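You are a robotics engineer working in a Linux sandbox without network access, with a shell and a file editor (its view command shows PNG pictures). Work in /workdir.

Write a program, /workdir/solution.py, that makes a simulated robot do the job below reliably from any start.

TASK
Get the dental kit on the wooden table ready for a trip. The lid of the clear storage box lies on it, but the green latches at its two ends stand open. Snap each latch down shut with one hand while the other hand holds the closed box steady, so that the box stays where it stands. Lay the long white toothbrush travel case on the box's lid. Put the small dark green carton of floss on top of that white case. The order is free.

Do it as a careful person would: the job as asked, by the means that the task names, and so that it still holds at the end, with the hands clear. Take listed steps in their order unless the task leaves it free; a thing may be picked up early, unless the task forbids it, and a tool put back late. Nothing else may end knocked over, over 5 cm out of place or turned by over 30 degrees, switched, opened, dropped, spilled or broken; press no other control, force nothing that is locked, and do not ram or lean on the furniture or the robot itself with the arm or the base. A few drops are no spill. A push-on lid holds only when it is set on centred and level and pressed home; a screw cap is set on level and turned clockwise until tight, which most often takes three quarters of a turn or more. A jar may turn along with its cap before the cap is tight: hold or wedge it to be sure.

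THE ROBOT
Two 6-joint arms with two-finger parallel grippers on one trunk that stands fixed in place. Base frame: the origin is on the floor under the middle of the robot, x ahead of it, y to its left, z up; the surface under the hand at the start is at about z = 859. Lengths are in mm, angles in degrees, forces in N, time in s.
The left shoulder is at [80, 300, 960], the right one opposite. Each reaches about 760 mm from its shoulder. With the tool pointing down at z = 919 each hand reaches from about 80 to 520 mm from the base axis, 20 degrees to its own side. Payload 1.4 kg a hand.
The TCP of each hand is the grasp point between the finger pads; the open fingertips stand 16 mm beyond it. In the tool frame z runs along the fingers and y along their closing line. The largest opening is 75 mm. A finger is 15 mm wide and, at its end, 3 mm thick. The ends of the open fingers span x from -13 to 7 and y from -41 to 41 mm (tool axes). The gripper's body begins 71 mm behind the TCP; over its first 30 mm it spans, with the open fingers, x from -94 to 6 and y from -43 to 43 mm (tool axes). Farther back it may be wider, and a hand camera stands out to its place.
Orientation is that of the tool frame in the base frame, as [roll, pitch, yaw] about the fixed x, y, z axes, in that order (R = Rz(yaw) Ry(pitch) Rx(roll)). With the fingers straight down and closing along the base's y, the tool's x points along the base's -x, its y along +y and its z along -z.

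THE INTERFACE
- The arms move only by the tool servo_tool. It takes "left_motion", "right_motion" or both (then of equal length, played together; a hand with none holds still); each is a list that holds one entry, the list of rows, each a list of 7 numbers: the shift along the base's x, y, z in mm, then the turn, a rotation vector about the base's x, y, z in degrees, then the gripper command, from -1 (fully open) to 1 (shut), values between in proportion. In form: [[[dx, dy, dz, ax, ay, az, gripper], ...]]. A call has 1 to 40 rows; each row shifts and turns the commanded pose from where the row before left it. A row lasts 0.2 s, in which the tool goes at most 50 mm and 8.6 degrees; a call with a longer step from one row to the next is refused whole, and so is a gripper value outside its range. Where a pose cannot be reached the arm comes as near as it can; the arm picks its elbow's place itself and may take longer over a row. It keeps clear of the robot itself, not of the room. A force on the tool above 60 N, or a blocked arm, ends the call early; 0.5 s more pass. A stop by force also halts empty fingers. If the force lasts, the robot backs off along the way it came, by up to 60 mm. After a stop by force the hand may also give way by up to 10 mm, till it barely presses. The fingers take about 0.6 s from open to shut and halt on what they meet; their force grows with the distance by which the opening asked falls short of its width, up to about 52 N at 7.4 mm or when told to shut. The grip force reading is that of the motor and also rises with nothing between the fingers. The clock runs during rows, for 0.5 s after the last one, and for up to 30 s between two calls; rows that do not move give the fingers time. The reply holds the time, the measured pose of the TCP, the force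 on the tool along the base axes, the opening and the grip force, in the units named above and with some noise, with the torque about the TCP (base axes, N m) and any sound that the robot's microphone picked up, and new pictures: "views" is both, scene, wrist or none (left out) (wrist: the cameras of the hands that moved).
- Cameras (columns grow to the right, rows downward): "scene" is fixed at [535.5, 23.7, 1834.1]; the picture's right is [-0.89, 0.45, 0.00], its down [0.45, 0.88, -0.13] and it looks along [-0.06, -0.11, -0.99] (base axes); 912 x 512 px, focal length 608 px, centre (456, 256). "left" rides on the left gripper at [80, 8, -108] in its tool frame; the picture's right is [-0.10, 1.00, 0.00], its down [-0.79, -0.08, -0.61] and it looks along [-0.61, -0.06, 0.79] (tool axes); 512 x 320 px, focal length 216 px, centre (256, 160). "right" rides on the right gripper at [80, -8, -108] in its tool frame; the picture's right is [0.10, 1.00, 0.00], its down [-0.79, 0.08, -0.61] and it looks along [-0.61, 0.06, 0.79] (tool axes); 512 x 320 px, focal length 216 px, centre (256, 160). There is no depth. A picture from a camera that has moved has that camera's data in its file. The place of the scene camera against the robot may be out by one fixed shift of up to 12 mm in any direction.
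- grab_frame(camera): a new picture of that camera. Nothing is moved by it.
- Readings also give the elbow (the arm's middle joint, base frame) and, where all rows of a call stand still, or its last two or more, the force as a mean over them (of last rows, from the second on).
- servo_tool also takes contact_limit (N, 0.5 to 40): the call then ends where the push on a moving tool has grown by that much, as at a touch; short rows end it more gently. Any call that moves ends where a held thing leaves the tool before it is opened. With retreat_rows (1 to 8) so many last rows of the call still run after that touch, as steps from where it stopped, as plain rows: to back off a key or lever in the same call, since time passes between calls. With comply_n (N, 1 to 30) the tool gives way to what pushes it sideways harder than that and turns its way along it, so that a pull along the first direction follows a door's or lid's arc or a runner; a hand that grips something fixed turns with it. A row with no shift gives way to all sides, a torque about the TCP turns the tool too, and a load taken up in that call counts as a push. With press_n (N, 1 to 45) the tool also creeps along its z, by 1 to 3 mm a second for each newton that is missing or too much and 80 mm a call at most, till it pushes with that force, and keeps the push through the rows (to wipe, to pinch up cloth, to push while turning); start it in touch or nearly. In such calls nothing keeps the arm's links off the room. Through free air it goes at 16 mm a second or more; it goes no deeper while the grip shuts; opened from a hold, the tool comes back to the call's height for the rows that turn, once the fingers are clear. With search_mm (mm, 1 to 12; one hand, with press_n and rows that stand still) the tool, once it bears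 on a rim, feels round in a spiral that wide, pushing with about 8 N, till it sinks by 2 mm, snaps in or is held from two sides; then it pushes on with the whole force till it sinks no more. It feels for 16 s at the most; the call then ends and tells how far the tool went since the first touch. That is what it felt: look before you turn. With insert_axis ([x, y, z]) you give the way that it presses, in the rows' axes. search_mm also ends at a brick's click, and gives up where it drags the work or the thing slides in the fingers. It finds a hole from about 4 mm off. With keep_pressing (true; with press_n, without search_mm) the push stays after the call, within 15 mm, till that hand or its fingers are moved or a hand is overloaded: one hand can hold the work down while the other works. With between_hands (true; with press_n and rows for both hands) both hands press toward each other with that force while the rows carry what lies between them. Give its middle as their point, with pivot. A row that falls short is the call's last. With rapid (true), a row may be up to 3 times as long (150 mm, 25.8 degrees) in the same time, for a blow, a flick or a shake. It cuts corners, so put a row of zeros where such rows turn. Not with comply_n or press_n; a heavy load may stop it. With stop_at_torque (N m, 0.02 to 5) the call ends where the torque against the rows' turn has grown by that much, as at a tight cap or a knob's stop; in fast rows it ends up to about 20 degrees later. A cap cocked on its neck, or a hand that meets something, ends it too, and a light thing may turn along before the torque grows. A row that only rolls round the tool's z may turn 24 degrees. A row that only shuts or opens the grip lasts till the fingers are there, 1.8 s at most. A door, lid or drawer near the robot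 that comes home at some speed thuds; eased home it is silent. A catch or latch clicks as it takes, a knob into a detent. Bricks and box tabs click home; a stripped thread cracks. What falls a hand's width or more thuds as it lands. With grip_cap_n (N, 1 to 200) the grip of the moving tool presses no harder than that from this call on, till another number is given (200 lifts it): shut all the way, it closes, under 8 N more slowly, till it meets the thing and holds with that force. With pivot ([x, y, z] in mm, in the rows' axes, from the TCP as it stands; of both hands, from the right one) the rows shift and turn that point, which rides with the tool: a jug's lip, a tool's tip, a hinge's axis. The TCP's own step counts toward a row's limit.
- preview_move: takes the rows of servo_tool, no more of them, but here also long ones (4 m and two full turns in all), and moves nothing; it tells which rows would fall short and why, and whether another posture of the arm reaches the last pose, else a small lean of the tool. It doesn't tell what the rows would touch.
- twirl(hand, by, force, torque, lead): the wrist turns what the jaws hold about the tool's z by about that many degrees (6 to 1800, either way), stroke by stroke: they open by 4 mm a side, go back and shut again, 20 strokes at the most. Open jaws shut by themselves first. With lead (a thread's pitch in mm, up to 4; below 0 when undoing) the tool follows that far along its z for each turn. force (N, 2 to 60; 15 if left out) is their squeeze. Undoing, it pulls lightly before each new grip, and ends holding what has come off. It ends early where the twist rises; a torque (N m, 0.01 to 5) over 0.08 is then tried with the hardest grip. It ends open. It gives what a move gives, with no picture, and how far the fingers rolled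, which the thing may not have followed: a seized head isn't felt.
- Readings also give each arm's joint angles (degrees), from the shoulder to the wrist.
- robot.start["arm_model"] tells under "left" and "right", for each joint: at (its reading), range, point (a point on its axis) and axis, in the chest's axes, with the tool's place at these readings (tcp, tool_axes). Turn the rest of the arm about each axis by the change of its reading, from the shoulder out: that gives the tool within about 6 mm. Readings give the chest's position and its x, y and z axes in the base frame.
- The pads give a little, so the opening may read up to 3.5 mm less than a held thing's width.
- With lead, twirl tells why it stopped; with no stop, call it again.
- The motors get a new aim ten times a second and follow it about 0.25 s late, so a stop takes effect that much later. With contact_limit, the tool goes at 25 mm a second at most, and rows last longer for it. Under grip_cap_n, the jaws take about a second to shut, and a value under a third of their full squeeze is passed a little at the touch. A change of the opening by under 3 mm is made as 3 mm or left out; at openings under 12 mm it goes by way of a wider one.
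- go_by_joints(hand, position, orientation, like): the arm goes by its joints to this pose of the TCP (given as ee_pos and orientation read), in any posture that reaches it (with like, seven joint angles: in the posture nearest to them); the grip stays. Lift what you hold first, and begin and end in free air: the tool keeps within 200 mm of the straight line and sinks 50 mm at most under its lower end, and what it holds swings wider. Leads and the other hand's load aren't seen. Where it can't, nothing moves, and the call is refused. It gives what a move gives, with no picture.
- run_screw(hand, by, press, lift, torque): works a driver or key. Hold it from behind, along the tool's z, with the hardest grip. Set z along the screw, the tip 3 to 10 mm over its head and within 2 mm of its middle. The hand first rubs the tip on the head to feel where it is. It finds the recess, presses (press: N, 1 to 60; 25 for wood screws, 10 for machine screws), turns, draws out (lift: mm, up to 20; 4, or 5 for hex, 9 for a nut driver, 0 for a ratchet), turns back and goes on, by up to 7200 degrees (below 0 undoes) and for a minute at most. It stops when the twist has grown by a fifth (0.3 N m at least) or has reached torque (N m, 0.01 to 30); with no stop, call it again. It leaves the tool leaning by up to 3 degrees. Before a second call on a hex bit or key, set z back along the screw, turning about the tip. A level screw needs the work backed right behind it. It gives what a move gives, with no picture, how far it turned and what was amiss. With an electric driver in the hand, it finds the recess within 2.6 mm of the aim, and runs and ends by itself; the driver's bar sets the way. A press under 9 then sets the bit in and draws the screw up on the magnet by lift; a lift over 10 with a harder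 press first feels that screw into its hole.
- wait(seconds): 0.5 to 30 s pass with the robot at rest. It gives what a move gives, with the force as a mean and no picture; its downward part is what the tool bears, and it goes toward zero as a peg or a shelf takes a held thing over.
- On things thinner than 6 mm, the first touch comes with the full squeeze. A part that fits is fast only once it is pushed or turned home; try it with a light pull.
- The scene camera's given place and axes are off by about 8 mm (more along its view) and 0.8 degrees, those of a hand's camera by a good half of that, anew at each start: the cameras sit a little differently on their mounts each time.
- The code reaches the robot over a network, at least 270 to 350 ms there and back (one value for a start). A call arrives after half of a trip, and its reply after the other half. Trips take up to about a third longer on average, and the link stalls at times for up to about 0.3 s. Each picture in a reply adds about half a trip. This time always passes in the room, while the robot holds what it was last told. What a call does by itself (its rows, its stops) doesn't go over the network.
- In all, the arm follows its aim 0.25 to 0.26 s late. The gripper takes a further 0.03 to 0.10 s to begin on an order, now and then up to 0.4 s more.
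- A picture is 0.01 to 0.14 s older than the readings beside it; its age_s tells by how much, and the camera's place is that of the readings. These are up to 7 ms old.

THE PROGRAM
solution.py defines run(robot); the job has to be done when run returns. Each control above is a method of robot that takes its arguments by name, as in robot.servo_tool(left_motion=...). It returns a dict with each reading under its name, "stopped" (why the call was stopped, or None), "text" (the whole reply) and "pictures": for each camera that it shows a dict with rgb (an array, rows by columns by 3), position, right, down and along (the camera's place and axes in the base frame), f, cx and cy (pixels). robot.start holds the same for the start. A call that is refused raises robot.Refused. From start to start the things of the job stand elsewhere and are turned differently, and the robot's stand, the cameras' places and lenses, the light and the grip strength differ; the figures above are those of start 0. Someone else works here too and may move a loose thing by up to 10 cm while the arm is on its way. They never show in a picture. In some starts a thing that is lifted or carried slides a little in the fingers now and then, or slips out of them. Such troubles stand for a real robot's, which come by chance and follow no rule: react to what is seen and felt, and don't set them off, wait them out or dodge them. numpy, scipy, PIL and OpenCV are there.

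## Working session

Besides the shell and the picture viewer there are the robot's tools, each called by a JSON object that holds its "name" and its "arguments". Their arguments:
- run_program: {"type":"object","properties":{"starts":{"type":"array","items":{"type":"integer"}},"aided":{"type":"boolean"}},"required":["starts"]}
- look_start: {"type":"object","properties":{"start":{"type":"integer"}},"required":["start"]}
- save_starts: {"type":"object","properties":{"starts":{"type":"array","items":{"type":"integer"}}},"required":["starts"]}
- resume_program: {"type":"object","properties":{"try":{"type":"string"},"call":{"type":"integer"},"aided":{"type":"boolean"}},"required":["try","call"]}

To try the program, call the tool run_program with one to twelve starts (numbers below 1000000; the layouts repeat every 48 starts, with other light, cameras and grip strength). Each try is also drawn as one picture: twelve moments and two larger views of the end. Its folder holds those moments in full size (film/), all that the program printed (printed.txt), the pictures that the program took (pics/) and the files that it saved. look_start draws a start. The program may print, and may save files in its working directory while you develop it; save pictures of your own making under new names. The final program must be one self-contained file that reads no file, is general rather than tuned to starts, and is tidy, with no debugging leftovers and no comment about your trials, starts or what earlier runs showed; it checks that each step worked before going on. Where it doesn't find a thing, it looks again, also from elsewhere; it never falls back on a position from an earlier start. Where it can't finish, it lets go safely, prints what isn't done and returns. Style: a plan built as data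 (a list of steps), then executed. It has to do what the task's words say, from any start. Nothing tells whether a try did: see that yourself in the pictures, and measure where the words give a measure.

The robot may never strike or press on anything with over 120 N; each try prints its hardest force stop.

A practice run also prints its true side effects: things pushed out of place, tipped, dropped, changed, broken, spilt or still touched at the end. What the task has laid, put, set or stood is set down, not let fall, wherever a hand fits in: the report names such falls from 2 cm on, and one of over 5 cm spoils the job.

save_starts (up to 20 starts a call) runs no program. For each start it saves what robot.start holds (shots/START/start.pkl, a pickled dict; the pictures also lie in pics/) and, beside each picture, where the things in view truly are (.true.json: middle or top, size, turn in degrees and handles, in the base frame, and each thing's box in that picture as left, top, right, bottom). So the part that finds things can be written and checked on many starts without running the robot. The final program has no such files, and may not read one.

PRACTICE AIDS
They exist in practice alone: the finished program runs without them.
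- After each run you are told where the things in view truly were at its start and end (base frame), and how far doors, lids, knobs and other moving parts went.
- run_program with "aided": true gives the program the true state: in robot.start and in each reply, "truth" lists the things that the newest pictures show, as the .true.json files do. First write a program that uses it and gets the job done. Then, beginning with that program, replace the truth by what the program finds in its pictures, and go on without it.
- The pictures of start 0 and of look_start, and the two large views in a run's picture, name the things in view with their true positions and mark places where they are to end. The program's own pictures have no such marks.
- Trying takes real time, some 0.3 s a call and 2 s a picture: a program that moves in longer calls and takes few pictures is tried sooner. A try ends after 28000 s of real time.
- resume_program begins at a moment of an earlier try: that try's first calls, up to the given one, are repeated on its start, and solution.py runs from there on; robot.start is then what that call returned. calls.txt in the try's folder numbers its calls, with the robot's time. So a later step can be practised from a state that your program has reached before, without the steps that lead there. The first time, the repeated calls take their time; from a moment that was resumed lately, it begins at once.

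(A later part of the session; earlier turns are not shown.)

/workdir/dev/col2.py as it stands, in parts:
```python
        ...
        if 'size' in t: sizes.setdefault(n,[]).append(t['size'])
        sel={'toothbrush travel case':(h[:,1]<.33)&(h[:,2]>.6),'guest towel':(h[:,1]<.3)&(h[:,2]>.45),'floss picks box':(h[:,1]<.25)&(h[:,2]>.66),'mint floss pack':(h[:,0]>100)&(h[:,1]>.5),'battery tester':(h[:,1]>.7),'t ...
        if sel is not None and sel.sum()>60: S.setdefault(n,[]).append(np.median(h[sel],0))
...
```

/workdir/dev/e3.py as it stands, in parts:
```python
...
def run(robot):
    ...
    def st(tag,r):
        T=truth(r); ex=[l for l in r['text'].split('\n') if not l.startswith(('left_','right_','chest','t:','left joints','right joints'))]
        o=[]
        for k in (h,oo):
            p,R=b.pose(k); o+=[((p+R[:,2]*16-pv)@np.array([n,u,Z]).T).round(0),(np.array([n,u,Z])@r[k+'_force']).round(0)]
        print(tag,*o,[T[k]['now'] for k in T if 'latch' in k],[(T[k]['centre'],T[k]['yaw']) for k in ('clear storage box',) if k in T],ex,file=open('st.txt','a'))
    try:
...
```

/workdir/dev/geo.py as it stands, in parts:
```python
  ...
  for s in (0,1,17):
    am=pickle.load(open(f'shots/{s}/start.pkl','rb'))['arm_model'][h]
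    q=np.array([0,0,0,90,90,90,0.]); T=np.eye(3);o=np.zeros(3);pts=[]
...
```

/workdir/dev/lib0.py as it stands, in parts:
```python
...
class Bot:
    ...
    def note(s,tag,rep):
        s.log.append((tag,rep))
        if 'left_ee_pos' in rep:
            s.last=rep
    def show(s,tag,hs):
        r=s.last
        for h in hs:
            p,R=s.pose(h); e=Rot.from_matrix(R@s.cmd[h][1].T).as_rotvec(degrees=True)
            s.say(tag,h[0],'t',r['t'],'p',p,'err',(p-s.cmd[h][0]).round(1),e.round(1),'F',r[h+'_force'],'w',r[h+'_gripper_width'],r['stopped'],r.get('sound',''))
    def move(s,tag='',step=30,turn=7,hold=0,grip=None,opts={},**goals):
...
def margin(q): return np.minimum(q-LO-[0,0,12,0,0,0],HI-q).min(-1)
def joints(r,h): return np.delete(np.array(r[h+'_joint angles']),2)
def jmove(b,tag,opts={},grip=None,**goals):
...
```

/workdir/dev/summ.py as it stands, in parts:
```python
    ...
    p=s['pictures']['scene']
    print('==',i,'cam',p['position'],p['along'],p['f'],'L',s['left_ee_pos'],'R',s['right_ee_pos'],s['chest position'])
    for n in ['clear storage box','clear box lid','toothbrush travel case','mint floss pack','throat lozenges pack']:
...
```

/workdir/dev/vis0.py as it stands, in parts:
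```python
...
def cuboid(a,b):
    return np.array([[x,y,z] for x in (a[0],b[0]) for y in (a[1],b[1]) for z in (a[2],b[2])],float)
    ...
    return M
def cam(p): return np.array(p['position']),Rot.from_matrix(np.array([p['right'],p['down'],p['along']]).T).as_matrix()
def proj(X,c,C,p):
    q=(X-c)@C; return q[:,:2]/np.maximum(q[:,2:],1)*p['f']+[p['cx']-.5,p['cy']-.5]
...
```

View /workdir/dev/z.png

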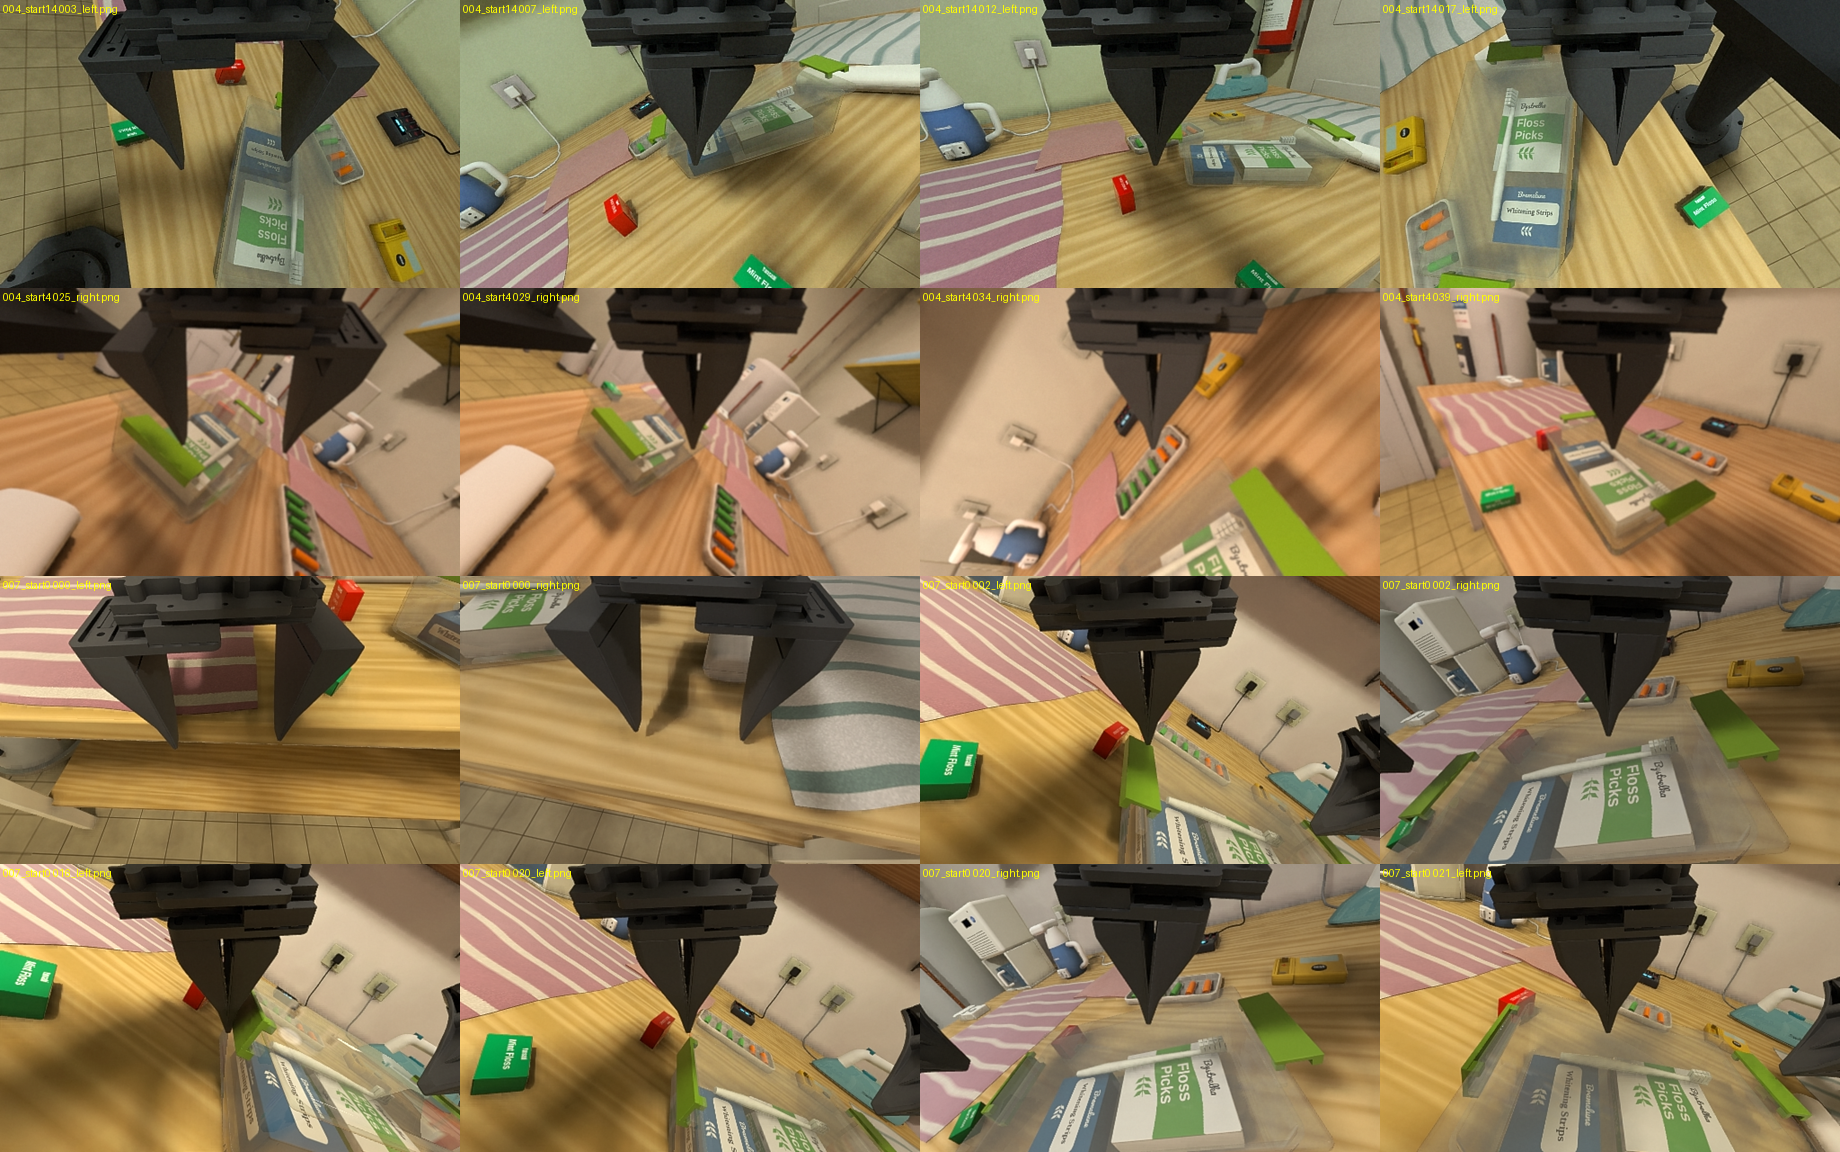

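```bash
cd /workdir; python3 - <<'E'
import sys; sys.path.insert(0,'dev')
from vis0 import *
tiles=[]
for i,h in ((0,'left'),(0,'right'),(14,'left'),(7,'right')):
    s=pickle.load(open(f'shots/{i}/start.pkl','rb')); p=s['pictures'][h]; R=Rot.from_euler('xyz',s[h+'_orientation'],degrees=True).as_matrix(); c,C=cam(p); c=R.T@(c-s[h+'_ee_pos']); C=R.T@C
    im=cv2.resize((255*(p['rgb'][110:320,80:432]/255.)**.6).astype(np.uint8),None,fx=2.5,fy=2.5,interpolation=cv2.INTER_CUBIC)
    st=np.array([(16,-7,2.5),(8,-10,4),(0,-13,5.5),(-8,-17,8),(-17,-22,11.5),(-26,-30,15),(-36,-42,20),(-46,-60,23.5),(-58,-90,24)])
    for sg in(1,-1):
        for P,col in((np.c_[st[:,1],sg*37.5+0*st[:,0],st[:,0]],(255,0,255)),(np.c_[4+0*st[:,1],sg*(37.5+st[:,2]),st[:,0]],(0,255,255)),(np.c_[4+0*st[:,1],sg*(37.5+0*st[:,2]),st[:,0]],(255,255,0))):
            for q in proj(P,c,C,p): cv2.circle(im,tuple(((q-[80,110])*2.5+.75).round().astype(int).tolist()),2,col,-1)
    for q in proj(cuboid((-94,-43,-71),(6,43,-101)),c,C,p): cv2.circle(im,tuple(((q-[80,110])*2.5+.75).round().astype(int).tolist()),3,(0,255,0),-1)
    tiles.append(im)
cv2.imwrite('dev/z.png',np.vstack([np.hstack(tiles[i:i+2]) for i in (0,2)])[...,::-1])
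E
head -c 1500 runs/004_start14/log.txt
```

```text
head: cannot open 'runs/004_start14/log.txt' for reading: No such file or directory
```

View /workdir/dev/z.png

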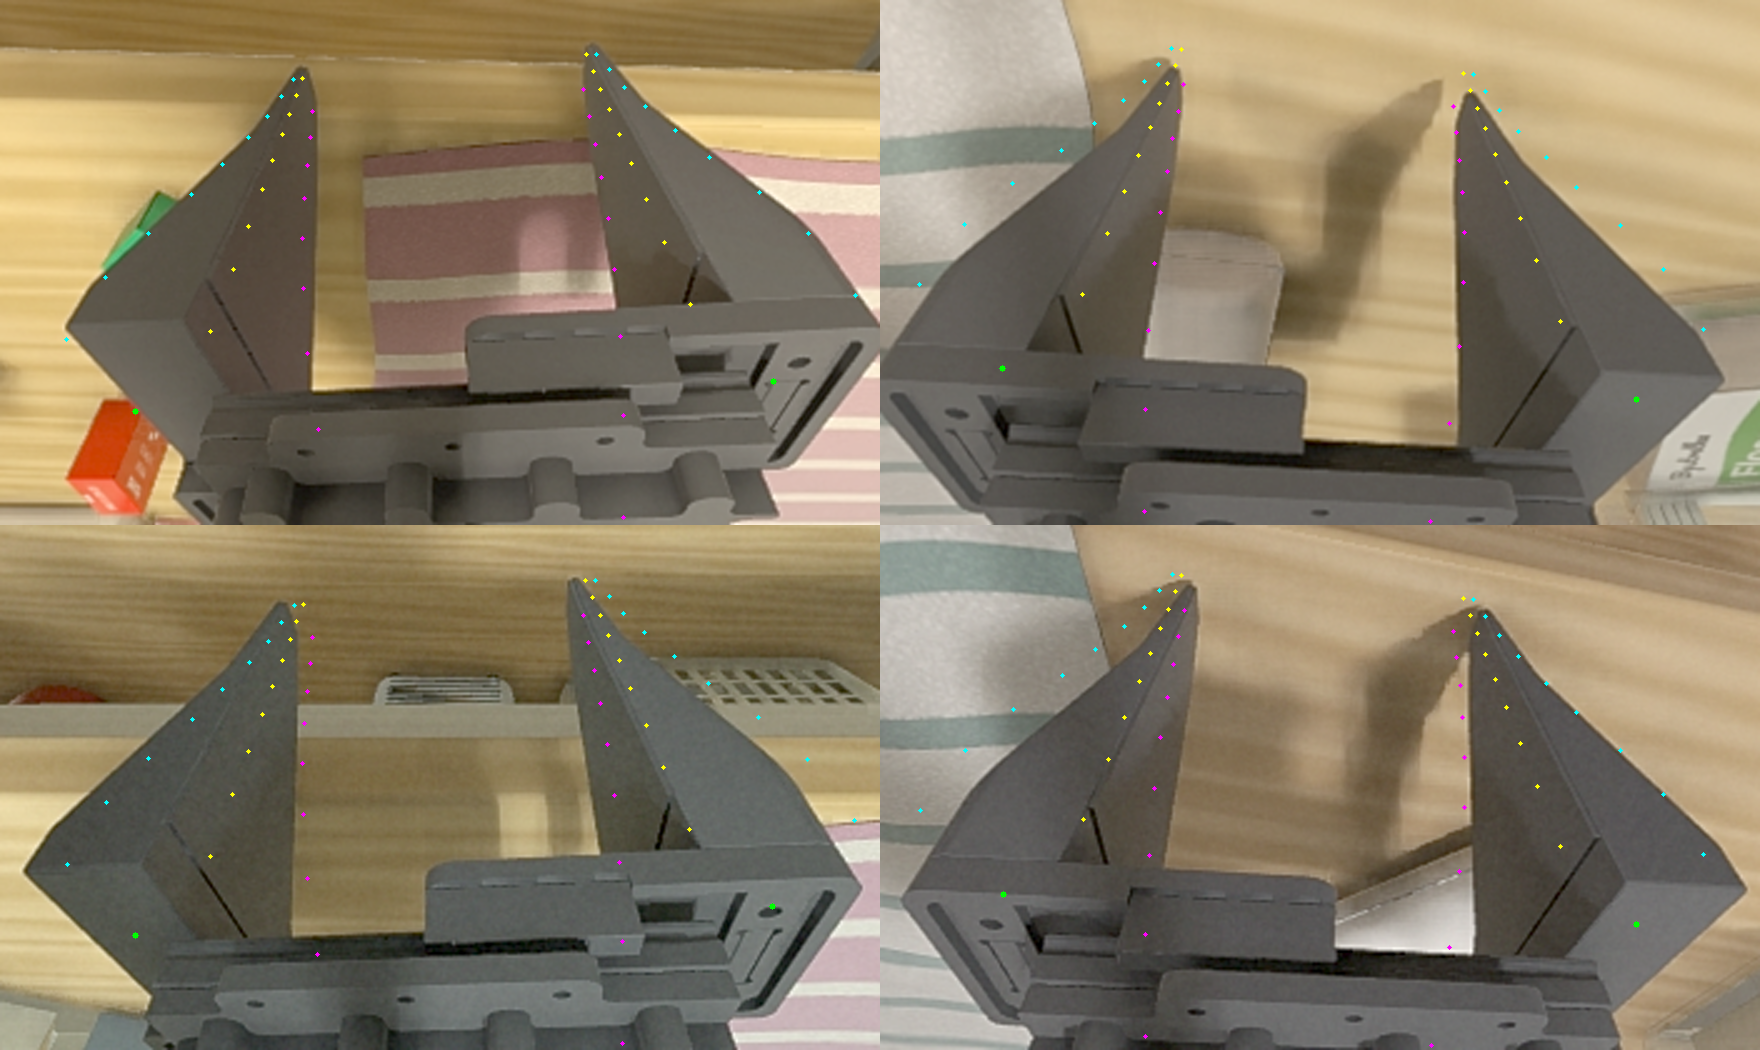

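```bash
mkdir -p /workdir/src; cd /workdir; cat > src/a_geom.py <<'E'
"""Get the dental kit ready: shut both latches, lay the case on the lid, put the floss on the case.

One Kalman filter holds the places and sizes of the things together with the errors of the cameras
and the joints; it is fed by the outlines seen in the pictures. Hand poses are chosen by a search
over reach and clearance. Forces are made by commanding the soft joints beyond where they stand.
Units: mm, degrees, N.
"""
from dataclasses import dataclass, field

import cv2
import numpy as np
from scipy.spatial.transform import Rotation

PLAN = [
    dict(step="survey", goal="find the things"),
    dict(step="shut_latch", goal="snap the first latch shut", args=("latch A",)),
    dict(step="shut_latch", goal="snap the second latch shut", args=("latch B",)),
    dict(step="put", goal="lay the toothbrush case on the lid", args=("case", "box")),
    dict(step="put", goal="put the floss on the case", args=("floss", "case")),
    dict(step="withdraw", goal="take the hands clear and check the result"),
]

X, Y, Z = np.eye(3)
DOWN = np.diag([-1.0, 1.0, -1.0])
HANDS = ("left", "right")

# First guesses (width, length, height), which the pictures then correct.
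SIZES = dict(box=(160, 262, 81), lozenges=(24, 49.5, 41.5), floss=(29, 44, 19.3),
             case=(50.5, 194, 33), tester=(62, 89, 22))
TABLE_HEIGHT = 859
LATCH_END = {"latch A": 1, "latch B": -1}
HINGE_INSET = (3.4, 4.0)                              # from the lid's end and from its top
LATCH_PLATE = ((-38.7, -2.5, 1.6), (38.7, 26.5, 8))   # of an open latch, from its hinge's middle

# Sections of a finger in the tool frame: z, back x, front x, thickness.
FINGER = np.array([(16, -7, 4, 2.5), (8, -10, 4, 4), (0, -13, 4, 5.5), (-8, -17, 4, 8), (-17, -22, 4, 11.5),
                   (-26, -30, 4, 15), (-36, -42, 4, 20), (-46, -60, 4, 23.5), (-58, -90, 4, 24)])
TIP = np.array([-1.0, 0.0, 14.0])
STIFFNESS = np.array([80, 80, 80, 10, 10, 10])        # of the joints, N m per radian


class Trouble(Exception):
    """A step has not worked."""


# ---------------------------------------------------------------- geometry

def norm(v):
    return np.linalg.norm(v, axis=-1)


def unit(v):
    return v / (norm(v)[..., None] + 1e-9)


def over(value, limit=0):
    return np.maximum(value - limit, 0)


def ramp(value, zero, one):
    return np.clip((value - zero) / (one - zero), 0, 1)


def rot(axis, degrees):
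    """Rotation matrices about one unit axis."""
    angle, cross = np.radians(degrees)[..., None, None], np.cross(np.eye(3), axis)
    return np.eye(3) + np.sin(angle) * cross + (1 - np.cos(angle)) * (cross @ cross)


def spin(vector):
    """Rotation matrices of rotation vectors."""
    return Rotation.from_rotvec(np.radians(vector)).as_matrix()


def heading(v):
    return np.degrees(np.arctan2(v[..., 1], v[..., 0]))


def apply(axes, v):
    return (axes @ v[..., None])[..., 0]


def placed(points, origin, axes):
    """Points given in a frame, in that frame's parent."""
    return origin[..., None, :] + points @ np.swapaxes(axes, -1, -2)


def corners(low, high):
    return np.array([[x, y, z] for x in (low[0], high[0]) for y in (low[1], high[1])
                     for z in (low[2], high[2])], float)


def rounded_bar():
    """The toothbrush case at unit size: a rounded section and chamfered ends."""
    angle = np.radians(np.arange(7.5, 360, 15))
    x, z = (np.sign(v) * abs(v) ** (2 / 3.5) for v in (np.cos(angle), np.sin(angle)))
    return np.concatenate([np.c_[x * width, np.full(len(x), end * length), 0.5 + z * height] for end in (1, -1)
                           for width, length, height in ((0.5, 0.487, 0.5), (0.45, 0.5, 0.42))])


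BRICK = corners((-0.5, -0.5, 0), (0.5, 0.5, 1))
BAR = rounded_bar()


def block_distance(points, block):
    """Signed distance of points from a block, given as (middle of its foot, axes, size)."""
    origin, axes, size = block
    beyond = abs((points - origin) @ axes - Z * size / 2) - size / 2
    return norm(over(beyond)) + np.minimum(beyond.max(-1), 0)


def hand_balls(opening):
    """Groups of balls (x, y, z, radius) in the tool frame: two fingers, body, camera."""
    z, back, front, thick = FINGER.T
    radius = thick / 2
    fingers = [np.concatenate([np.c_[x, side * (opening / 2 + radius), z - 1, radius]
                               for x in (back + radius, front - radius)]) for side in (1, -1)]
    reach = max(opening / 2 + 12, 30)
    body = [(x, y, -76, 20) for x in (-8, -44, -80) for y in (-reach, 0, reach)] + [(-44, 0, -125, 38)]
    camera = [(15, 0, -122, 18), (50, 0, -122, 18), (88, 0, -119, 29)]
    return fingers + [np.array(body, float), np.array(camera, float)]


def minimise(cost, centre, spread, count=1500, rounds=8):
    """Random search that breeds the best rows of parameters; returns the best row and its cost."""
    rng = np.random.default_rng(0)
    centre, spread = np.array(centre, float), np.array(spread, float)
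    rows = np.vstack([centre, centre + spread * rng.uniform(-1, 1, (count, len(centre)))])
    costs = cost(rows)
    for k in range(rounds):
        best = np.argsort(costs)[:max(2, count // 60 >> k)]
        new = rows[rng.choice(best, count // 4)]
        new = new + rng.normal(size=new.shape) * spread * 0.2 * 0.68 ** k
        new = np.clip(new, centre - spread, centre + spread)
        rows, costs = np.vstack([rows[best], new]), np.r_[costs[best], cost(new)]
    return rows[costs.argmin()], costs.min()


class Arm:
    """Kinematics of one arm; all methods take stacks of joint angles or poses."""
    SHOULDER, UPPER, FOREARM, DROP = 20, 264, np.array([245, 0, 60.0]), 74
    TOOL = np.array([44, 0, 166.3])

    def __init__(self, hand, start):
        model = start["arm_model"][hand]
        points = np.array(model["point"]) + start["chest position"]
        self.side = 1 if hand == "right" else -1
        self.base = np.r_[points[0, :2], points[1, 2]]
        self.low, self.high = np.delete(model["range"], 2, 0).T
        self.straight = np.degrees(np.arctan2(self.FOREARM[2], self.FOREARM[0]))
        self.low[2] = self.straight + 8

    def chain(self, q):
        """Shoulder, elbow, wrist joint, wrist centre and tool axes."""
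        swing = rot(Z, self.side * q[..., 0])
        upper, fore, wrist = (swing @ rot(Y, q[..., 1:2 + k].sum(-1) - 90 * k) for k in range(3))
        shoulder = self.base + swing @ X * self.SHOULDER
        elbow = shoulder + upper @ Z * self.UPPER
        joint = elbow + fore @ self.FOREARM
        axes = wrist @ rot(X, self.side * (90 - q[..., 4])) @ rot(Z, -self.side * q[..., 5]) @ DOWN
        return shoulder, elbow, joint, joint - wrist @ Z * self.DROP, axes

    def pose(self, q):
        *_, centre, axes = self.chain(q)
        return centre + axes @ self.TOOL, axes

    def solve(self, tcp, axes):
        """Joint angles of a pose; beyond reach the elbow's angle goes on falling below its limit."""
        centre = tcp - axes @ self.TOOL - self.base
        swing = heading(centre)
        wrist = rot(Z, -swing) @ axes @ DOWN
        pitch = np.arctan2(wrist[..., 0, 2], wrist[..., 2, 2])
        lean, roll = np.arcsin(np.clip(wrist[..., 1, 2], -1, 1)), np.arctan2(wrist[..., 1, 0], wrist[..., 1, 1])
        out = norm(centre[..., :2]) + self.DROP * np.sin(pitch) - self.SHOULDER
        up = centre[..., 2] + self.DROP * np.cos(pitch)
        upper, fore = self.UPPER, norm(self.FOREARM)
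        cosine = (out ** 2 + up ** 2 - upper ** 2 - fore ** 2) / (2 * upper * fore)
        bend = np.arccos(np.clip(cosine, -1, 1)) - 2 * over(cosine, 1)
        lift = np.arctan2(out, up) - np.arctan2(fore * np.sin(bend), upper + fore * np.cos(bend))
        lift, bend, pitch, lean, roll = np.degrees(np.broadcast_arrays(lift, bend, pitch, lean, roll))
        bend = bend + self.straight
        return np.stack([self.side * swing, lift, bend, pitch - lift - bend + 180,
                         90 + self.side * lean, -self.side * roll], -1)

    def strain(self, q, margin=8):
        """Cost of coming near the joints' limits."""
        left = np.minimum(q - self.low, self.high - q)
        return (0.1 * over(margin - left) ** 2 + 20 * over(-left)).sum(-1)

    def pushing(self, q, force):
        """The command under which a fingertip that is held at q pushes with this force."""
        tcp, axes = self.pose(q[..., None, :] + np.vstack([np.zeros(6), 0.01 * np.eye(6)]))
        tip = tcp + axes @ TIP
        torque = (tip[..., 1:, :] - tip[..., :1, :]) @ force / np.radians(0.01) / 1000
        return q + np.degrees(torque / STIFFNESS)

    def balls(self, q, hand):
        """Centres and radii of the hand's balls, followed by those along the arm."""
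        shoulder, elbow, joint, centre, axes = self.chain(q)
        links = [centre, *np.linspace(joint, elbow, 5), (elbow + shoulder) / 2]
        tool = placed(hand[:, :3], centre + axes @ self.TOOL, axes)
        return np.concatenate([tool, np.stack(links, -2)], -2), np.r_[hand[:, 3], 55, 48, 40, 40, 40, 55, 45]
E
cat > src/b_vision.py <<'E'


# ---------------------------------------------------------------- seeing

WOOD = np.array([0.75, 0.60, 0.38])
# After balancing on the wood: middle and half width of the hue, and the least saturation.
HUES = dict(box=(76, 19, 0.52), floss=(138, 30, 0.50), lozenges=(4, 14, 0.68), tester=(44, 11, 0.68))


def sample(image, pixels):
    """The image's values at pixels (..., 2) that lie between the grid's points."""
    flat = pixels.reshape(len(pixels), -1, 2).astype(np.float32)
    values = cv2.remap(image, flat, None, cv2.INTER_LINEAR, borderMode=cv2.BORDER_REPLICATE)
    return values.reshape(pixels.shape[:-1] + image.shape[2:])


def fill_hull(image, pixels, value):
    if len(pixels):
        hull = cv2.convexHull(np.clip(pixels * 8, -8e4, 8e4).astype(np.int32))
        cv2.fillConvexPoly(image, hull, value, shift=3)


def match(evidence, outlines, rim):
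    """At each pixel: how well the evidence fills these outlines, laid around it, and ends there."""
    half = np.minimum(abs(np.vstack(outlines)).max(0) + rim + 1, 400).astype(int)
    inside = np.zeros(2 * half[::-1] + 1, np.float32)
    for outline in outlines:
        fill_hull(inside, outline + half, 1)
    around = cv2.dilate(inside, cv2.getStructuringElement(cv2.MORPH_ELLIPSE, (2 * rim + 1,) * 2)) - inside
    kernel = 0.6 * inside / (inside.sum() + 1) - 0.4 * around / (around.sum() + 1)
    return cv2.filter2D(evidence, -1, kernel, borderType=cv2.BORDER_CONSTANT)


class Shot:
    """A picture with the readings at its time, and how much each pixel looks like each thing."""

    def __init__(self, camera, picture, joints, openings):
        self.camera, self.joints, self.openings = camera, joints, openings
        self.origin = np.array(picture["position"])
        self.axes = Rotation.from_matrix(np.c_[picture["right"], picture["down"], picture["along"]]).as_matrix()
        self.focal, self.middle = picture["f"], np.array([picture["cx"], picture["cy"]]) - 0.5
        rgb = cv2.GaussianBlur(np.asarray(picture["rgb"], np.float32) / 255, (0, 0), 0.6)
        hue, saturation, value = cv2.split(cv2.cvtColor(rgb, cv2.COLOR_RGB2HSV))
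        wood = rgb[(abs(hue - 39) < 17) & (abs(saturation - 0.55) < 0.2) & (value > 0.3)]
        if len(wood) > 2000:
            rgb *= WOOD / np.median(wood[wood[:, 0] >= np.median(wood[:, 0])], 0)
        hue, saturation, value = cv2.split(cv2.cvtColor(rgb, cv2.COLOR_RGB2HSV))
        self.tones = np.sqrt(rgb)
        self.likeness = {name: ramp(abs((hue - middle + 180) % 360 - 180), width + 4, width - 4)
                         * ramp(saturation, least - 0.08, least + 0.08) * ramp(value, 0.04, 0.1)
                         for name, (middle, width, least) in HUES.items()}
        self.likeness["case"] = ramp(saturation, 0.39, 0.24) * ramp(value, 0.28, 0.45)
        self.likeness["fingers"] = ramp(value, 0.42, 0.24)


@dataclass
class Thing:
    support: str = "table"      # the table, another thing or a hand
    attitude: np.ndarray = field(default_factory=lambda: np.eye(3))


@dataclass
class Fit:
    share: float                # of the visible outline that lies on edges in the picture
    surprise: float             # squared standard deviations from what was believed
    mean: np.ndarray
    covariance: np.ndarray

    def good(self):
        return self.share > 0.62 and self.surprise < 30


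class World:
    """What is believed about the things, the cameras and the joints. Methods that take a state
    work on stacks of states as well."""

    def __init__(self, arms, shots):
        self.arms, self.things, self.mounts = arms, {}, {}
        sizes = dict(table=1, scene=8, **{name: 1 for name in LATCH_END}, **{name: 9 for name in SIZES})
        for hand in HANDS:
            sizes.update({hand: 8, hand + " joints": 6, hand + " slack": 6})
        ends = np.cumsum(list(sizes.values()))
        self.at = {name: np.arange(end - size, end) for (name, size), end in zip(sizes.items(), ends)}
        self.mean, self.covariance = np.zeros(ends[-1]), np.zeros((ends[-1], ends[-1]))
        self.assume(self.at["table"], TABLE_HEIGHT, 8)
        # A camera's errors: shift, turn, focal length, and the pixels by which outlines swell.
        self.assume(self.at["scene"], 0, [10, 10, 12, 0.7, 0.7, 0.7, 0.005, 0.4])
        for name, size in SIZES.items():
            self.assume(self.at[name][6:], size, np.array(size) * (0.01 if name == "box" else 0.025))
        for name in LATCH_END:
            self.assume(self.at[name], 90, 3)
        for hand, arm in arms.items():
            shot = shots[hand]
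            q = shot.joints[hand]
            tcp, axes = arm.pose(q)
            self.mounts[hand] = (shot.origin - tcp) @ axes, axes.T @ shot.axes
            self.assume(self.at[hand], 0, [3.5, 3.5, 3.5, 0.5, 0.5, 0.5, 0.008, 0.4])
            # The joints are off by degrees, yet together they move the tool by millimetres only.
            lever = (arm.pose(q + np.eye(6))[0] - tcp) / 9
            block = np.ix_(*[self.at[hand + " joints"]] * 2)
            self.covariance[block] = np.linalg.inv(np.diag(np.array([1, 2.5, 3, 3.5, 2, 2]) ** -2) + lever.T @ lever)

    def assume(self, index, mean, deviation):
        """Start some entries of the state afresh."""
        self.mean[index] = mean
        self.covariance[index] = self.covariance[:, index] = 0
        self.covariance[index, index] = np.square(deviation)

    def get(self, name, state=None):
        return (self.mean if state is None else state)[..., self.at[name]]

    def joint_error(self, hand, state=None):
        return self.get(hand + " joints", state) + self.get(hand + " slack", state)

    def top(self, name, state=None):
        if name == "table":
            return self.get(name, state)[..., 0]
        values = self.get(name, state)
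        return self.top(self.things[name].support, state) + values[..., 2] + values[..., 8]

    def block(self, name, state=None, joints=None):
        """Middle of the foot, axes and size of a thing; of a held one in the tool frame, unless joints are given."""
        thing, values = self.things[name], self.get(name, state)
        origin, axes = values[..., :3], spin(values[..., 3:6]) @ thing.attitude
        if thing.support not in HANDS:
            origin = origin + self.top(thing.support, state)[..., None] * Z
        elif joints:
            tcp, tool = self.tool(thing.support, joints, state)
            origin, axes = tcp + apply(tool, origin), tool @ axes
        return origin, axes, values[..., 6:]

    def tool(self, hand, joints, state=None):
        return self.arms[hand].pose(joints[hand] + self.joint_error(hand, state))

    def hinge(self, latch, state=None):
        """A latch's hinge: its middle, and axes with x along it, y away from the box and z up."""
        origin, axes, size = self.block("box", state)
        axes = axes * [LATCH_END[latch], LATCH_END[latch], 1]
        return origin + apply(axes, size * [0, 0.5, 1] - [0, *HINGE_INSET]), axes

    def obstacles(self, but=()):
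        """Blocks around all that lies about, by name."""
        blocks = {name: self.block(name) for name, thing in self.things.items() if thing.support not in HANDS}
        low, high = np.array(LATCH_PLATE)
        for latch in LATCH_END if "box" in blocks else ():
            origin, axes = self.hinge(latch)
            axes = axes @ rot(X, self.get(latch)[0] - 90)
            blocks[latch] = origin + axes @ [0, (low[1] + high[1]) / 2, low[2]], axes, high - low
        return {name: block for name, block in blocks.items() if name not in but}

    def lay(self, name, support, place, yaw, doubt):
        """Believe that a thing lies on a support, at about this place and turn."""
        self.things[name] = Thing(support, rot(Z, yaw))
        self.assume(self.at[name][:6], [*place[:2], 0, 0, 0, 0], [doubt, doubt, 0.5, 0.3, 0.3, min(doubt, 10)])

    def hold(self, name, hand, joints):
        """Believe that a thing has been taken between the fingers."""
        (origin, axes, size), (tcp, tool) = self.block(name), self.tool(hand, joints)
        foot = (origin - tcp) @ tool
        foot[1] = -axes[:, 2] @ tool[:, 1] * size[2] / 2
        self.things[name] = Thing(hand, tool.T @ axes)
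        self.assume(self.at[name][:6], [*foot, 0, 0, 0], [2, 1, 2, 3, 3, 3])

    def doubt(self, name, deviation):
        """Allow for a thing having shifted and turned by about this much."""
        index = self.at[name][:6]
        self.covariance[index, index] += np.square(deviation)

    def points(self, part, shot, state=None):
        """The corners of a part; of a finger, the line that the hand's camera sees as its outline."""
        if part in LATCH_END:
            origin, axes = self.hinge(part, state)
            return placed(corners(*LATCH_PLATE), origin, axes @ rot(X, self.get(part, state)[..., 0] - 90))
        if part in SIZES:
            origin, axes, size = self.block(part, state, shot.joints)
            return placed((BAR if part == "case" else BRICK) * size[..., None, :], origin, axes)
        z, back, front, thick = FINGER.T
        line = np.vstack([np.c_[front, thick, z][-2::-1], np.c_[back, 0 * z, z][:-3]])
        line = (line + Y * shot.openings[shot.camera] / 2) * [1, 1 if part == "finger A" else -1, 1]
        return placed(line, *self.tool(shot.camera, shot.joints, state))

    def camera(self, shot, state=None):
        error = self.get(shot.camera, state)
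        origin, axes = self.mounts.get(shot.camera, (shot.origin, shot.axes))
        origin, axes = origin + error[..., :3], spin(error[..., 3:6]) @ axes
        if shot.camera in HANDS:
            tcp, tool = self.tool(shot.camera, shot.joints, state)
            origin, axes = tcp + apply(tool, origin), tool @ axes
        return origin, axes, shot.focal * (1 + error[..., 6])

    def project(self, points, shot, state=None):
        """Pixels and depths of points."""
        origin, axes, focal = self.camera(shot, state)
        local = (points - origin[..., None, :]) @ axes
        return local[..., :2] / np.maximum(local[..., 2:], 5) * focal[..., None, None] + shot.middle, local[..., 2]

    def clear_of_robot(self, shot):
        """1 where no part of the robot may be in the picture, else 0."""
        clear = np.zeros(shot.tones.shape[:2], np.float32)
        clear[3:-3, 3:-3] = 1
        rays = unit(np.vstack([corners((-1, -1, -1), (1, 1, 1)), np.eye(3), -np.eye(3)]))
        for hand, arm in self.arms.items():
            groups = hand_balls(shot.openings[hand])
            centres, radii = arm.balls(shot.joints[hand] + self.joint_error(hand), np.vstack(groups))
            shells = centres[:, None] + rays * (1.1 * radii + (1.5 if hand == shot.camera else 10))[:, None, None]
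            *pieces, links = np.split(shells, np.cumsum([len(group) for group in groups]))
            pieces = pieces[:3] if hand == shot.camera else pieces + [links[k:k + 2] for k in range(len(links) - 1)]
            for piece in pieces:
                pixels, depth = self.project(piece.reshape(-1, 3), shot)
                fill_hull(clear, pixels[depth > 10], 0)
        return clear

    def clear_view(self, part, shot):
        """1 where nothing may stand before the part in the picture, else 0."""
        if part.startswith("finger"):
            return np.ones(shot.tones.shape[:2], np.float32)
        clear, eye = self.clear_of_robot(shot), self.camera(shot)[0]
        middle = self.points(part, shot).mean(0)
        for other in [*self.things, *(LATCH_END if "box" in self.things else ())]:
            points = self.points(other, shot)
            if other == "box" and part in LATCH_END:
                points = points - 12 * Z
            origin, axes, size = self.obstacles()[other] if other in LATCH_END else self.block(other, None, shot.joints)
            local = (points - origin) @ axes
            nearest = origin + axes @ np.clip((middle - origin) @ axes, local.min(0), local.max(0))
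            if other != part and (eye - nearest) @ (nearest - middle) > 0:
                pixels, depth = self.project(points, shot)
                fill_hull(clear, pixels if depth.max() > 10 else [], 0)
        return clear

    def outline(self, part, shot, state):
        """Evenly spread places on a part's outline: their weights on its points, pixels and outward normals."""
        pixels, depth = self.project(self.points(part, shot, state), shot, state)
        if part.startswith("finger"):
            first, second = np.arange(len(pixels) - 1), np.arange(1, len(pixels))
        else:
            first = cv2.convexHull(pixels.astype(np.float32), returnPoints=False).ravel()
            second = np.roll(first, -1)
        sides = pixels[second] - pixels[first]
        run = np.r_[0, np.cumsum(norm(sides))]
        way = (np.arange(56) + 0.5) / 56 * run[-1]
        k = np.searchsorted(run, way) - 1
        share = ((way - run[k]) / norm(sides)[k])[:, None]
        weights = np.eye(len(pixels))[first[k]] * (1 - share) + np.eye(len(pixels))[second[k]] * share
        places, normals = weights @ pixels, unit(sides[k])[:, ::-1] * [1, -1]
        normals *= np.sign(((places - pixels.mean(0)) * normals).sum())
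        weights = weights / np.maximum(depth, 5)
        return weights / weights.sum(1, keepdims=True), places, normals

    def likely_shift(self, part, colour, shot, clear, states):
        """The shift in the picture that lays the part on its colour, within what the belief allows."""
        pixels = self.project(self.points(part, shot, states), shot, states)[0]
        middle = np.clip(pixels[0].mean(0), 0, np.array(clear.shape[::-1]) - 1).round()
        moves = (pixels[1:] - pixels[0]).mean(1) / 1e-3
        precision = np.linalg.inv(moves.T @ moves + 2 * np.eye(2))
        score = match((2 * shot.likeness[colour] - 1) * clear, [pixels[0] - middle], 5)
        shifts = np.dstack(np.meshgrid(*map(np.arange, clear.shape[::-1]))) - middle
        far = ((shifts @ precision) * shifts).sum(-1)
        return shifts.reshape(-1, 2)[np.argmax(score - 0.012 * far - (far > 25))]

    @staticmethod
    def edges(places, normals, reach, colour, shot, clear):
        """Along each normal the best edge that has the colour inside: its pixel, whether one was found,
        and whether the place is in view."""
        steps = np.arange(-reach - 3, reach + 3.1, 0.5)
        lines = places[:, None] + steps[:, None] * normals[:, None]
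        strip = lines[:, :, None] + (normals[:, ::-1] * [1, -1])[:, None, None] * np.array([[-1], [0], [1]])
        tones, likeness = sample(shot.tones, strip).mean(2), sample(shot.likeness[colour], strip).mean(2)
        k = np.arange(6, len(steps) - 6)
        inside, outside = (np.mean([likeness[:, k + side * d] for d in (3, 4, 5, 6)], 0) for side in (-1, 1))
        slope = norm(tones[:, k + 2] - tones[:, k - 2])
        shared = 0.7 if colour in ("case", "fingers") else 1
        score = slope * ramp(inside - shared * outside, 0.1, 0.55)
        best = (score * (1 - 0.4 * (steps[k] / reach) ** 2)).argmax(1)
        near = abs(np.arange(len(k)) - best[:, None]) <= 3
        peak = np.take_along_axis(score, best[:, None], 1)
        weights = over(score - 0.6 * peak) * near + 1e-9
        found = places + normals * (weights @ steps[k] / weights.sum(1))[:, None]
        in_view = sample(clear, np.stack([places - 2 * normals, places + 2 * normals], 1)).min(1) > 0.9
        return found, in_view & (peak[:, 0] > 0.025) & (sample(clear, found[:, None])[:, 0] > 0.9), in_view

    def fit(self, name, shot):
        """The belief as it would be with this thing's outline in this picture; None if that is out of view."""
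        parts = dict(box=list(LATCH_END), fingers=["finger A", "finger B"]).get(name, [name])
        values, vectors = np.linalg.eigh(self.covariance)
        root = (vectors * np.sqrt(over(values))).T
        nudges = np.vstack([np.zeros(len(root)), 1e-3 * root])
        views = {}
        for part in parts:
            if self.project(self.points(part, shot), shot)[1].min() > 15:
                clear = self.clear_view(part, shot)
                if sample(clear, self.outline(part, shot, self.mean)[1][:, None]).mean() > 0.3:
                    views[part] = clear, self.likely_shift(part, name, shot, clear, self.mean + nudges)
        if not views:
            return None
        change = np.zeros(len(root))
        for turn, (reach, tolerance) in enumerate(((7, 4), (6, 2.5), (4, 1.5), (3, 1))):
            targets = []
            for part, (clear, shift) in views.items():
                weights, places, normals = self.outline(part, shot, self.mean + change @ root)
                found, valid, in_view = self.edges(places + shift * (turn == 0), normals, reach, name, shot, clear)
                targets.append((part, weights[in_view], normals[in_view], found[in_view], valid[in_view]))
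            valid = np.concatenate([target[-1] for target in targets])
            if len(valid) < 12:
                return None
            for _ in range(3):
                states, misses, noise = self.mean + change @ root + nudges, [], []
                for part, weights, normals, found, _ in targets:
                    pixels, depth = self.project(weights @ self.points(part, shot, states), shot, states)
                    misses.append(((pixels - found) * normals).sum(-1) + self.get(shot.camera, states)[:, 7:])
                    noise.append(np.hypot(1.0, 0.6 * shot.focal / np.maximum(depth[0], 15)))
                misses = np.hstack(misses) / np.concatenate(noise)
                slopes = (misses[1:] - misses[0]) / 1e-3
                trust = 0.4 * valid / (1 + (misses[0] / tolerance) ** 2) ** 2
                information = (slopes * trust) @ slopes.T + np.eye(len(root))
                change -= np.linalg.solve(information, slopes @ (trust * misses[0]) + change)
        return Fit(np.mean(valid & (abs(misses[0]) < 1.3)), change @ change,
                   self.mean + change @ root, root.T @ np.linalg.solve(information, root))

    def confirm(self, name, shot):
        """Take in a thing's outline. True if it is about where believed, False if not, None if out of view."""
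        fit = self.fit(name, shot)
        if fit and fit.good():
            self.mean, self.covariance = fit.mean, fit.covariance
        return fit and fit.good()

    def observe(self, shot, last=()):
        """Take in a picture, the things that may have moved last; tells of each thing what confirm tells."""
        if shot.camera in HANDS:
            self.assume(self.at[shot.camera + " slack"], 0, [0.25, 0.25, 0.3, 0.4, 0.4, 0.4])
            if shot.openings[shot.camera] > 70:
                self.confirm("fingers", shot)
        names = sorted(self.things, key=lambda name: (name in last, list(SIZES).index(name)))
        return {name: self.confirm(name, shot) for name in names}

    def candidates(self, name, support, shot):
        """The likeliest places and turns of a thing on a support, from the picture seen as if from above."""
        cell = 3
        self.lay(name, support, (0, 0), 0, 0)
        shapes = [self.points(part, shot) for part in (LATCH_END if name == "box" else [name])]
        grid = np.dstack(np.broadcast_arrays(*np.meshgrid(np.arange(200, 950, cell), np.arange(-600, 600, cell)),
                                             np.mean(shapes, (0, 1))[2]))
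        pixels, depth = self.project(grid, shot)
        evidence = sample((2 * shot.likeness[name] - 1) * self.clear_of_robot(shot), pixels) * (depth > 20)
        yaws = np.arange(0, 180, 6)
        scores = np.array([match(evidence, [(shape @ rot(Z, yaw).T)[:, :2] / cell for shape in shapes], 4)
                           for yaw in yaws])
        score, found = scores.max(0), []
        if name != "box" and "box" in self.things:
            below = self.block("box" if support == "table" else support)
            above = block_distance(grid * [1, 1, 0] + Z * (below[0][2] + 5), below) < 0
            score[above == (support == "table")] = 0
        for _ in range(3):
            index = np.unravel_index(score.argmax(), score.shape)
            if score[index] > 0.3:
                found.append((score[index], grid[index], yaws[scores[(slice(None), *index)].argmax()]))
            score[norm(grid - grid[index]) < 40] = 0
        return found

    def find(self, name, shot, supports=("table",)):
        """Search a picture for a thing, wherever it was before; a small carton may lie on any face."""
        before = best = self.mean.copy(), self.covariance.copy(), dict(self.things)
        small, middle, long = np.sort(self.get(name)[6:])
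        faces = [(middle, long, small), (small, long, middle), (small, middle, long)] if long < 70 else [None]
        best_score = 0
        for support in supports:
            for score, place, yaw in self.candidates(name, support, shot):
                for size in faces:
                    self.mean, self.covariance = before[0].copy(), before[1].copy()
                    turned = size is not None and size[2] != self.get(name)[8]
                    if turned:
                        self.assume(self.at[name][6:], size, 0.7)
                    self.lay(name, support, place, yaw, 60)
                    fit = self.fit(name, shot)
                    if fit and fit.good() and score + fit.share - 0.01 * fit.surprise - 0.1 * turned > best_score:
                        best_score = score + fit.share - 0.01 * fit.surprise - 0.1 * turned
                        best = fit.mean, fit.covariance, dict(self.things)
        self.mean, self.covariance, self.things = best
        return best_score > 0
E
cat > dev/tk.py <<'E'
import sys,pickle,json,time,glob,os
exec(''.join(open(f).read() for f in sorted(glob.glob('/workdir/src/[a-d]_*.py'))))
np.set_printoptions(suppress=True,precision=1,linewidth=200)
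NAMES={'box':'clear storage box','case':'toothbrush travel case','floss':'mint floss pack','lozenges':'throat lozenges pack','tester':'battery tester'}
def shots_of(rep,last=None):
    r=rep if 'left_ee_pos' in rep else last
    j={h:np.delete(np.array(r[h+'_joint angles'],float),2) for h in HANDS}; o={h:r[h+'_gripper_width'] for h in HANDS}
    return {c:Shot(c,p,j,o) for c,p in rep.get('pictures',{}).items()}
def truth(rep):
    t=rep['truth']
    if isinstance(t,dict): t=t.get('things',t)
    return {x['name']:x for x in t}
def start_truth(i):
    T={}
    for c in('left','right','scene'): T.update({x['name']:x for x in json.load(open(f'/workdir/shots/{i}/pics/000_{c}.true.json'))['things']})
    return T
def err(w,n,T,joints=None):
    t=T.get(NAMES[n])
    if t is None or n not in w.things: return None
    o,A,s=w.block(n,None,joints); c=o+A[:,2]*s[2]/2
    y=heading(A[:,0])-t['yaw']-(90 if t['size'][0]>t['size'][1] else 0)
    return np.r_[c-t['centre'],(y+90)%180-90]
def draw(w,shot,rgb,k=1):
    im=rgb.copy(); cl=w.clear_of_robot(shot); im[...,2]=np.where(cl>0,im[...,2],np.minimum(im[...,2].astype(int)+50,255))
    im=cv2.resize(im,None,fx=k,fy=k,interpolation=cv2.INTER_CUBIC if k>1 else cv2.INTER_AREA)
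    for p in [n for n in w.things if n!='box']+(list(LATCH_END) if 'box' in w.things else [])+(['finger A','finger B'] if shot.camera in HANDS else []):
        px,d=w.project(w.points(p,shot),shot)
        if d.min()<10: continue
        q=(np.clip((px+.5)*k-.5,-3000,3000)*16).astype(np.int32); f=p.startswith('fi')
        cv2.polylines(im,[q if f else cv2.convexHull(q)],not f,(255,0,255),1,cv2.LINE_AA,4)
    return im
def sheet(tiles,cols,out='/workdir/dev/z.png'):
    h=max(t.shape[0] for t in tiles); wd=max(t.shape[1] for t in tiles)
    M=np.zeros((h*((len(tiles)+cols-1)//cols),wd*cols,3),np.uint8)
    for k,t in enumerate(tiles): M[k//cols*h:k//cols*h+t.shape[0],k%cols*wd:k%cols*wd+t.shape[1]]=t
    cv2.imwrite(out,M[...,::-1])
def label(im,s):
    im=np.ascontiguousarray(im); cv2.putText(im,str(s),(4,14),0,.45,(0,0,0),3); cv2.putText(im,str(s),(4,14),0,.45,(255,255,0),1); return im
def load(i):
    s=pickle.load(open(f'/workdir/shots/{i}/start.pkl','rb')); sh=shots_of(s)
    return s,sh,World({h:Arm(h,s) for h in HANDS},sh)
E
cat > dev/t1.py <<'E'
from tk import *
for i in map(int,sys.argv[1:]) if len(sys.argv)>1 else range(36):
    s,sh,w=load(i); T=start_truth(i); t=time.time(); o=[]
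    for n in SIZES:
        ok=w.find(n,sh['scene']); e=err(w,n,T); o.append(n[:3]+(' -' if not ok else ' ?' if e is None else str(e.round().astype(int))))
    for h in HANDS:
        f=w.fit('fingers',sh[h]); o.append('%.2f/%.0f'%(f.share,f.surprise))
    print(i,*o,'%.1fs'%(time.time()-t))
E
python3 dev/t1.py
```

```text
Traceback (most recent call last):
  File "/workdir/dev/t1.py", line 3, in <module>
    s,sh,w=load(i); T=start_truth(i); t=time.time(); o=[]
           ~~~~^^^
  File "/workdir/dev/tk.py", line 41, in load
    return s,sh,World({h:Arm(h,s) for h in HANDS},sh)
                ~~~~~^^^^^^^^^^^^^^^^^^^^^^^^^^^^^^^^
  File "<string>", line 303, in __init__
ValueError: operands could not be broadcast together with shapes (6,6) (3,3) 
```

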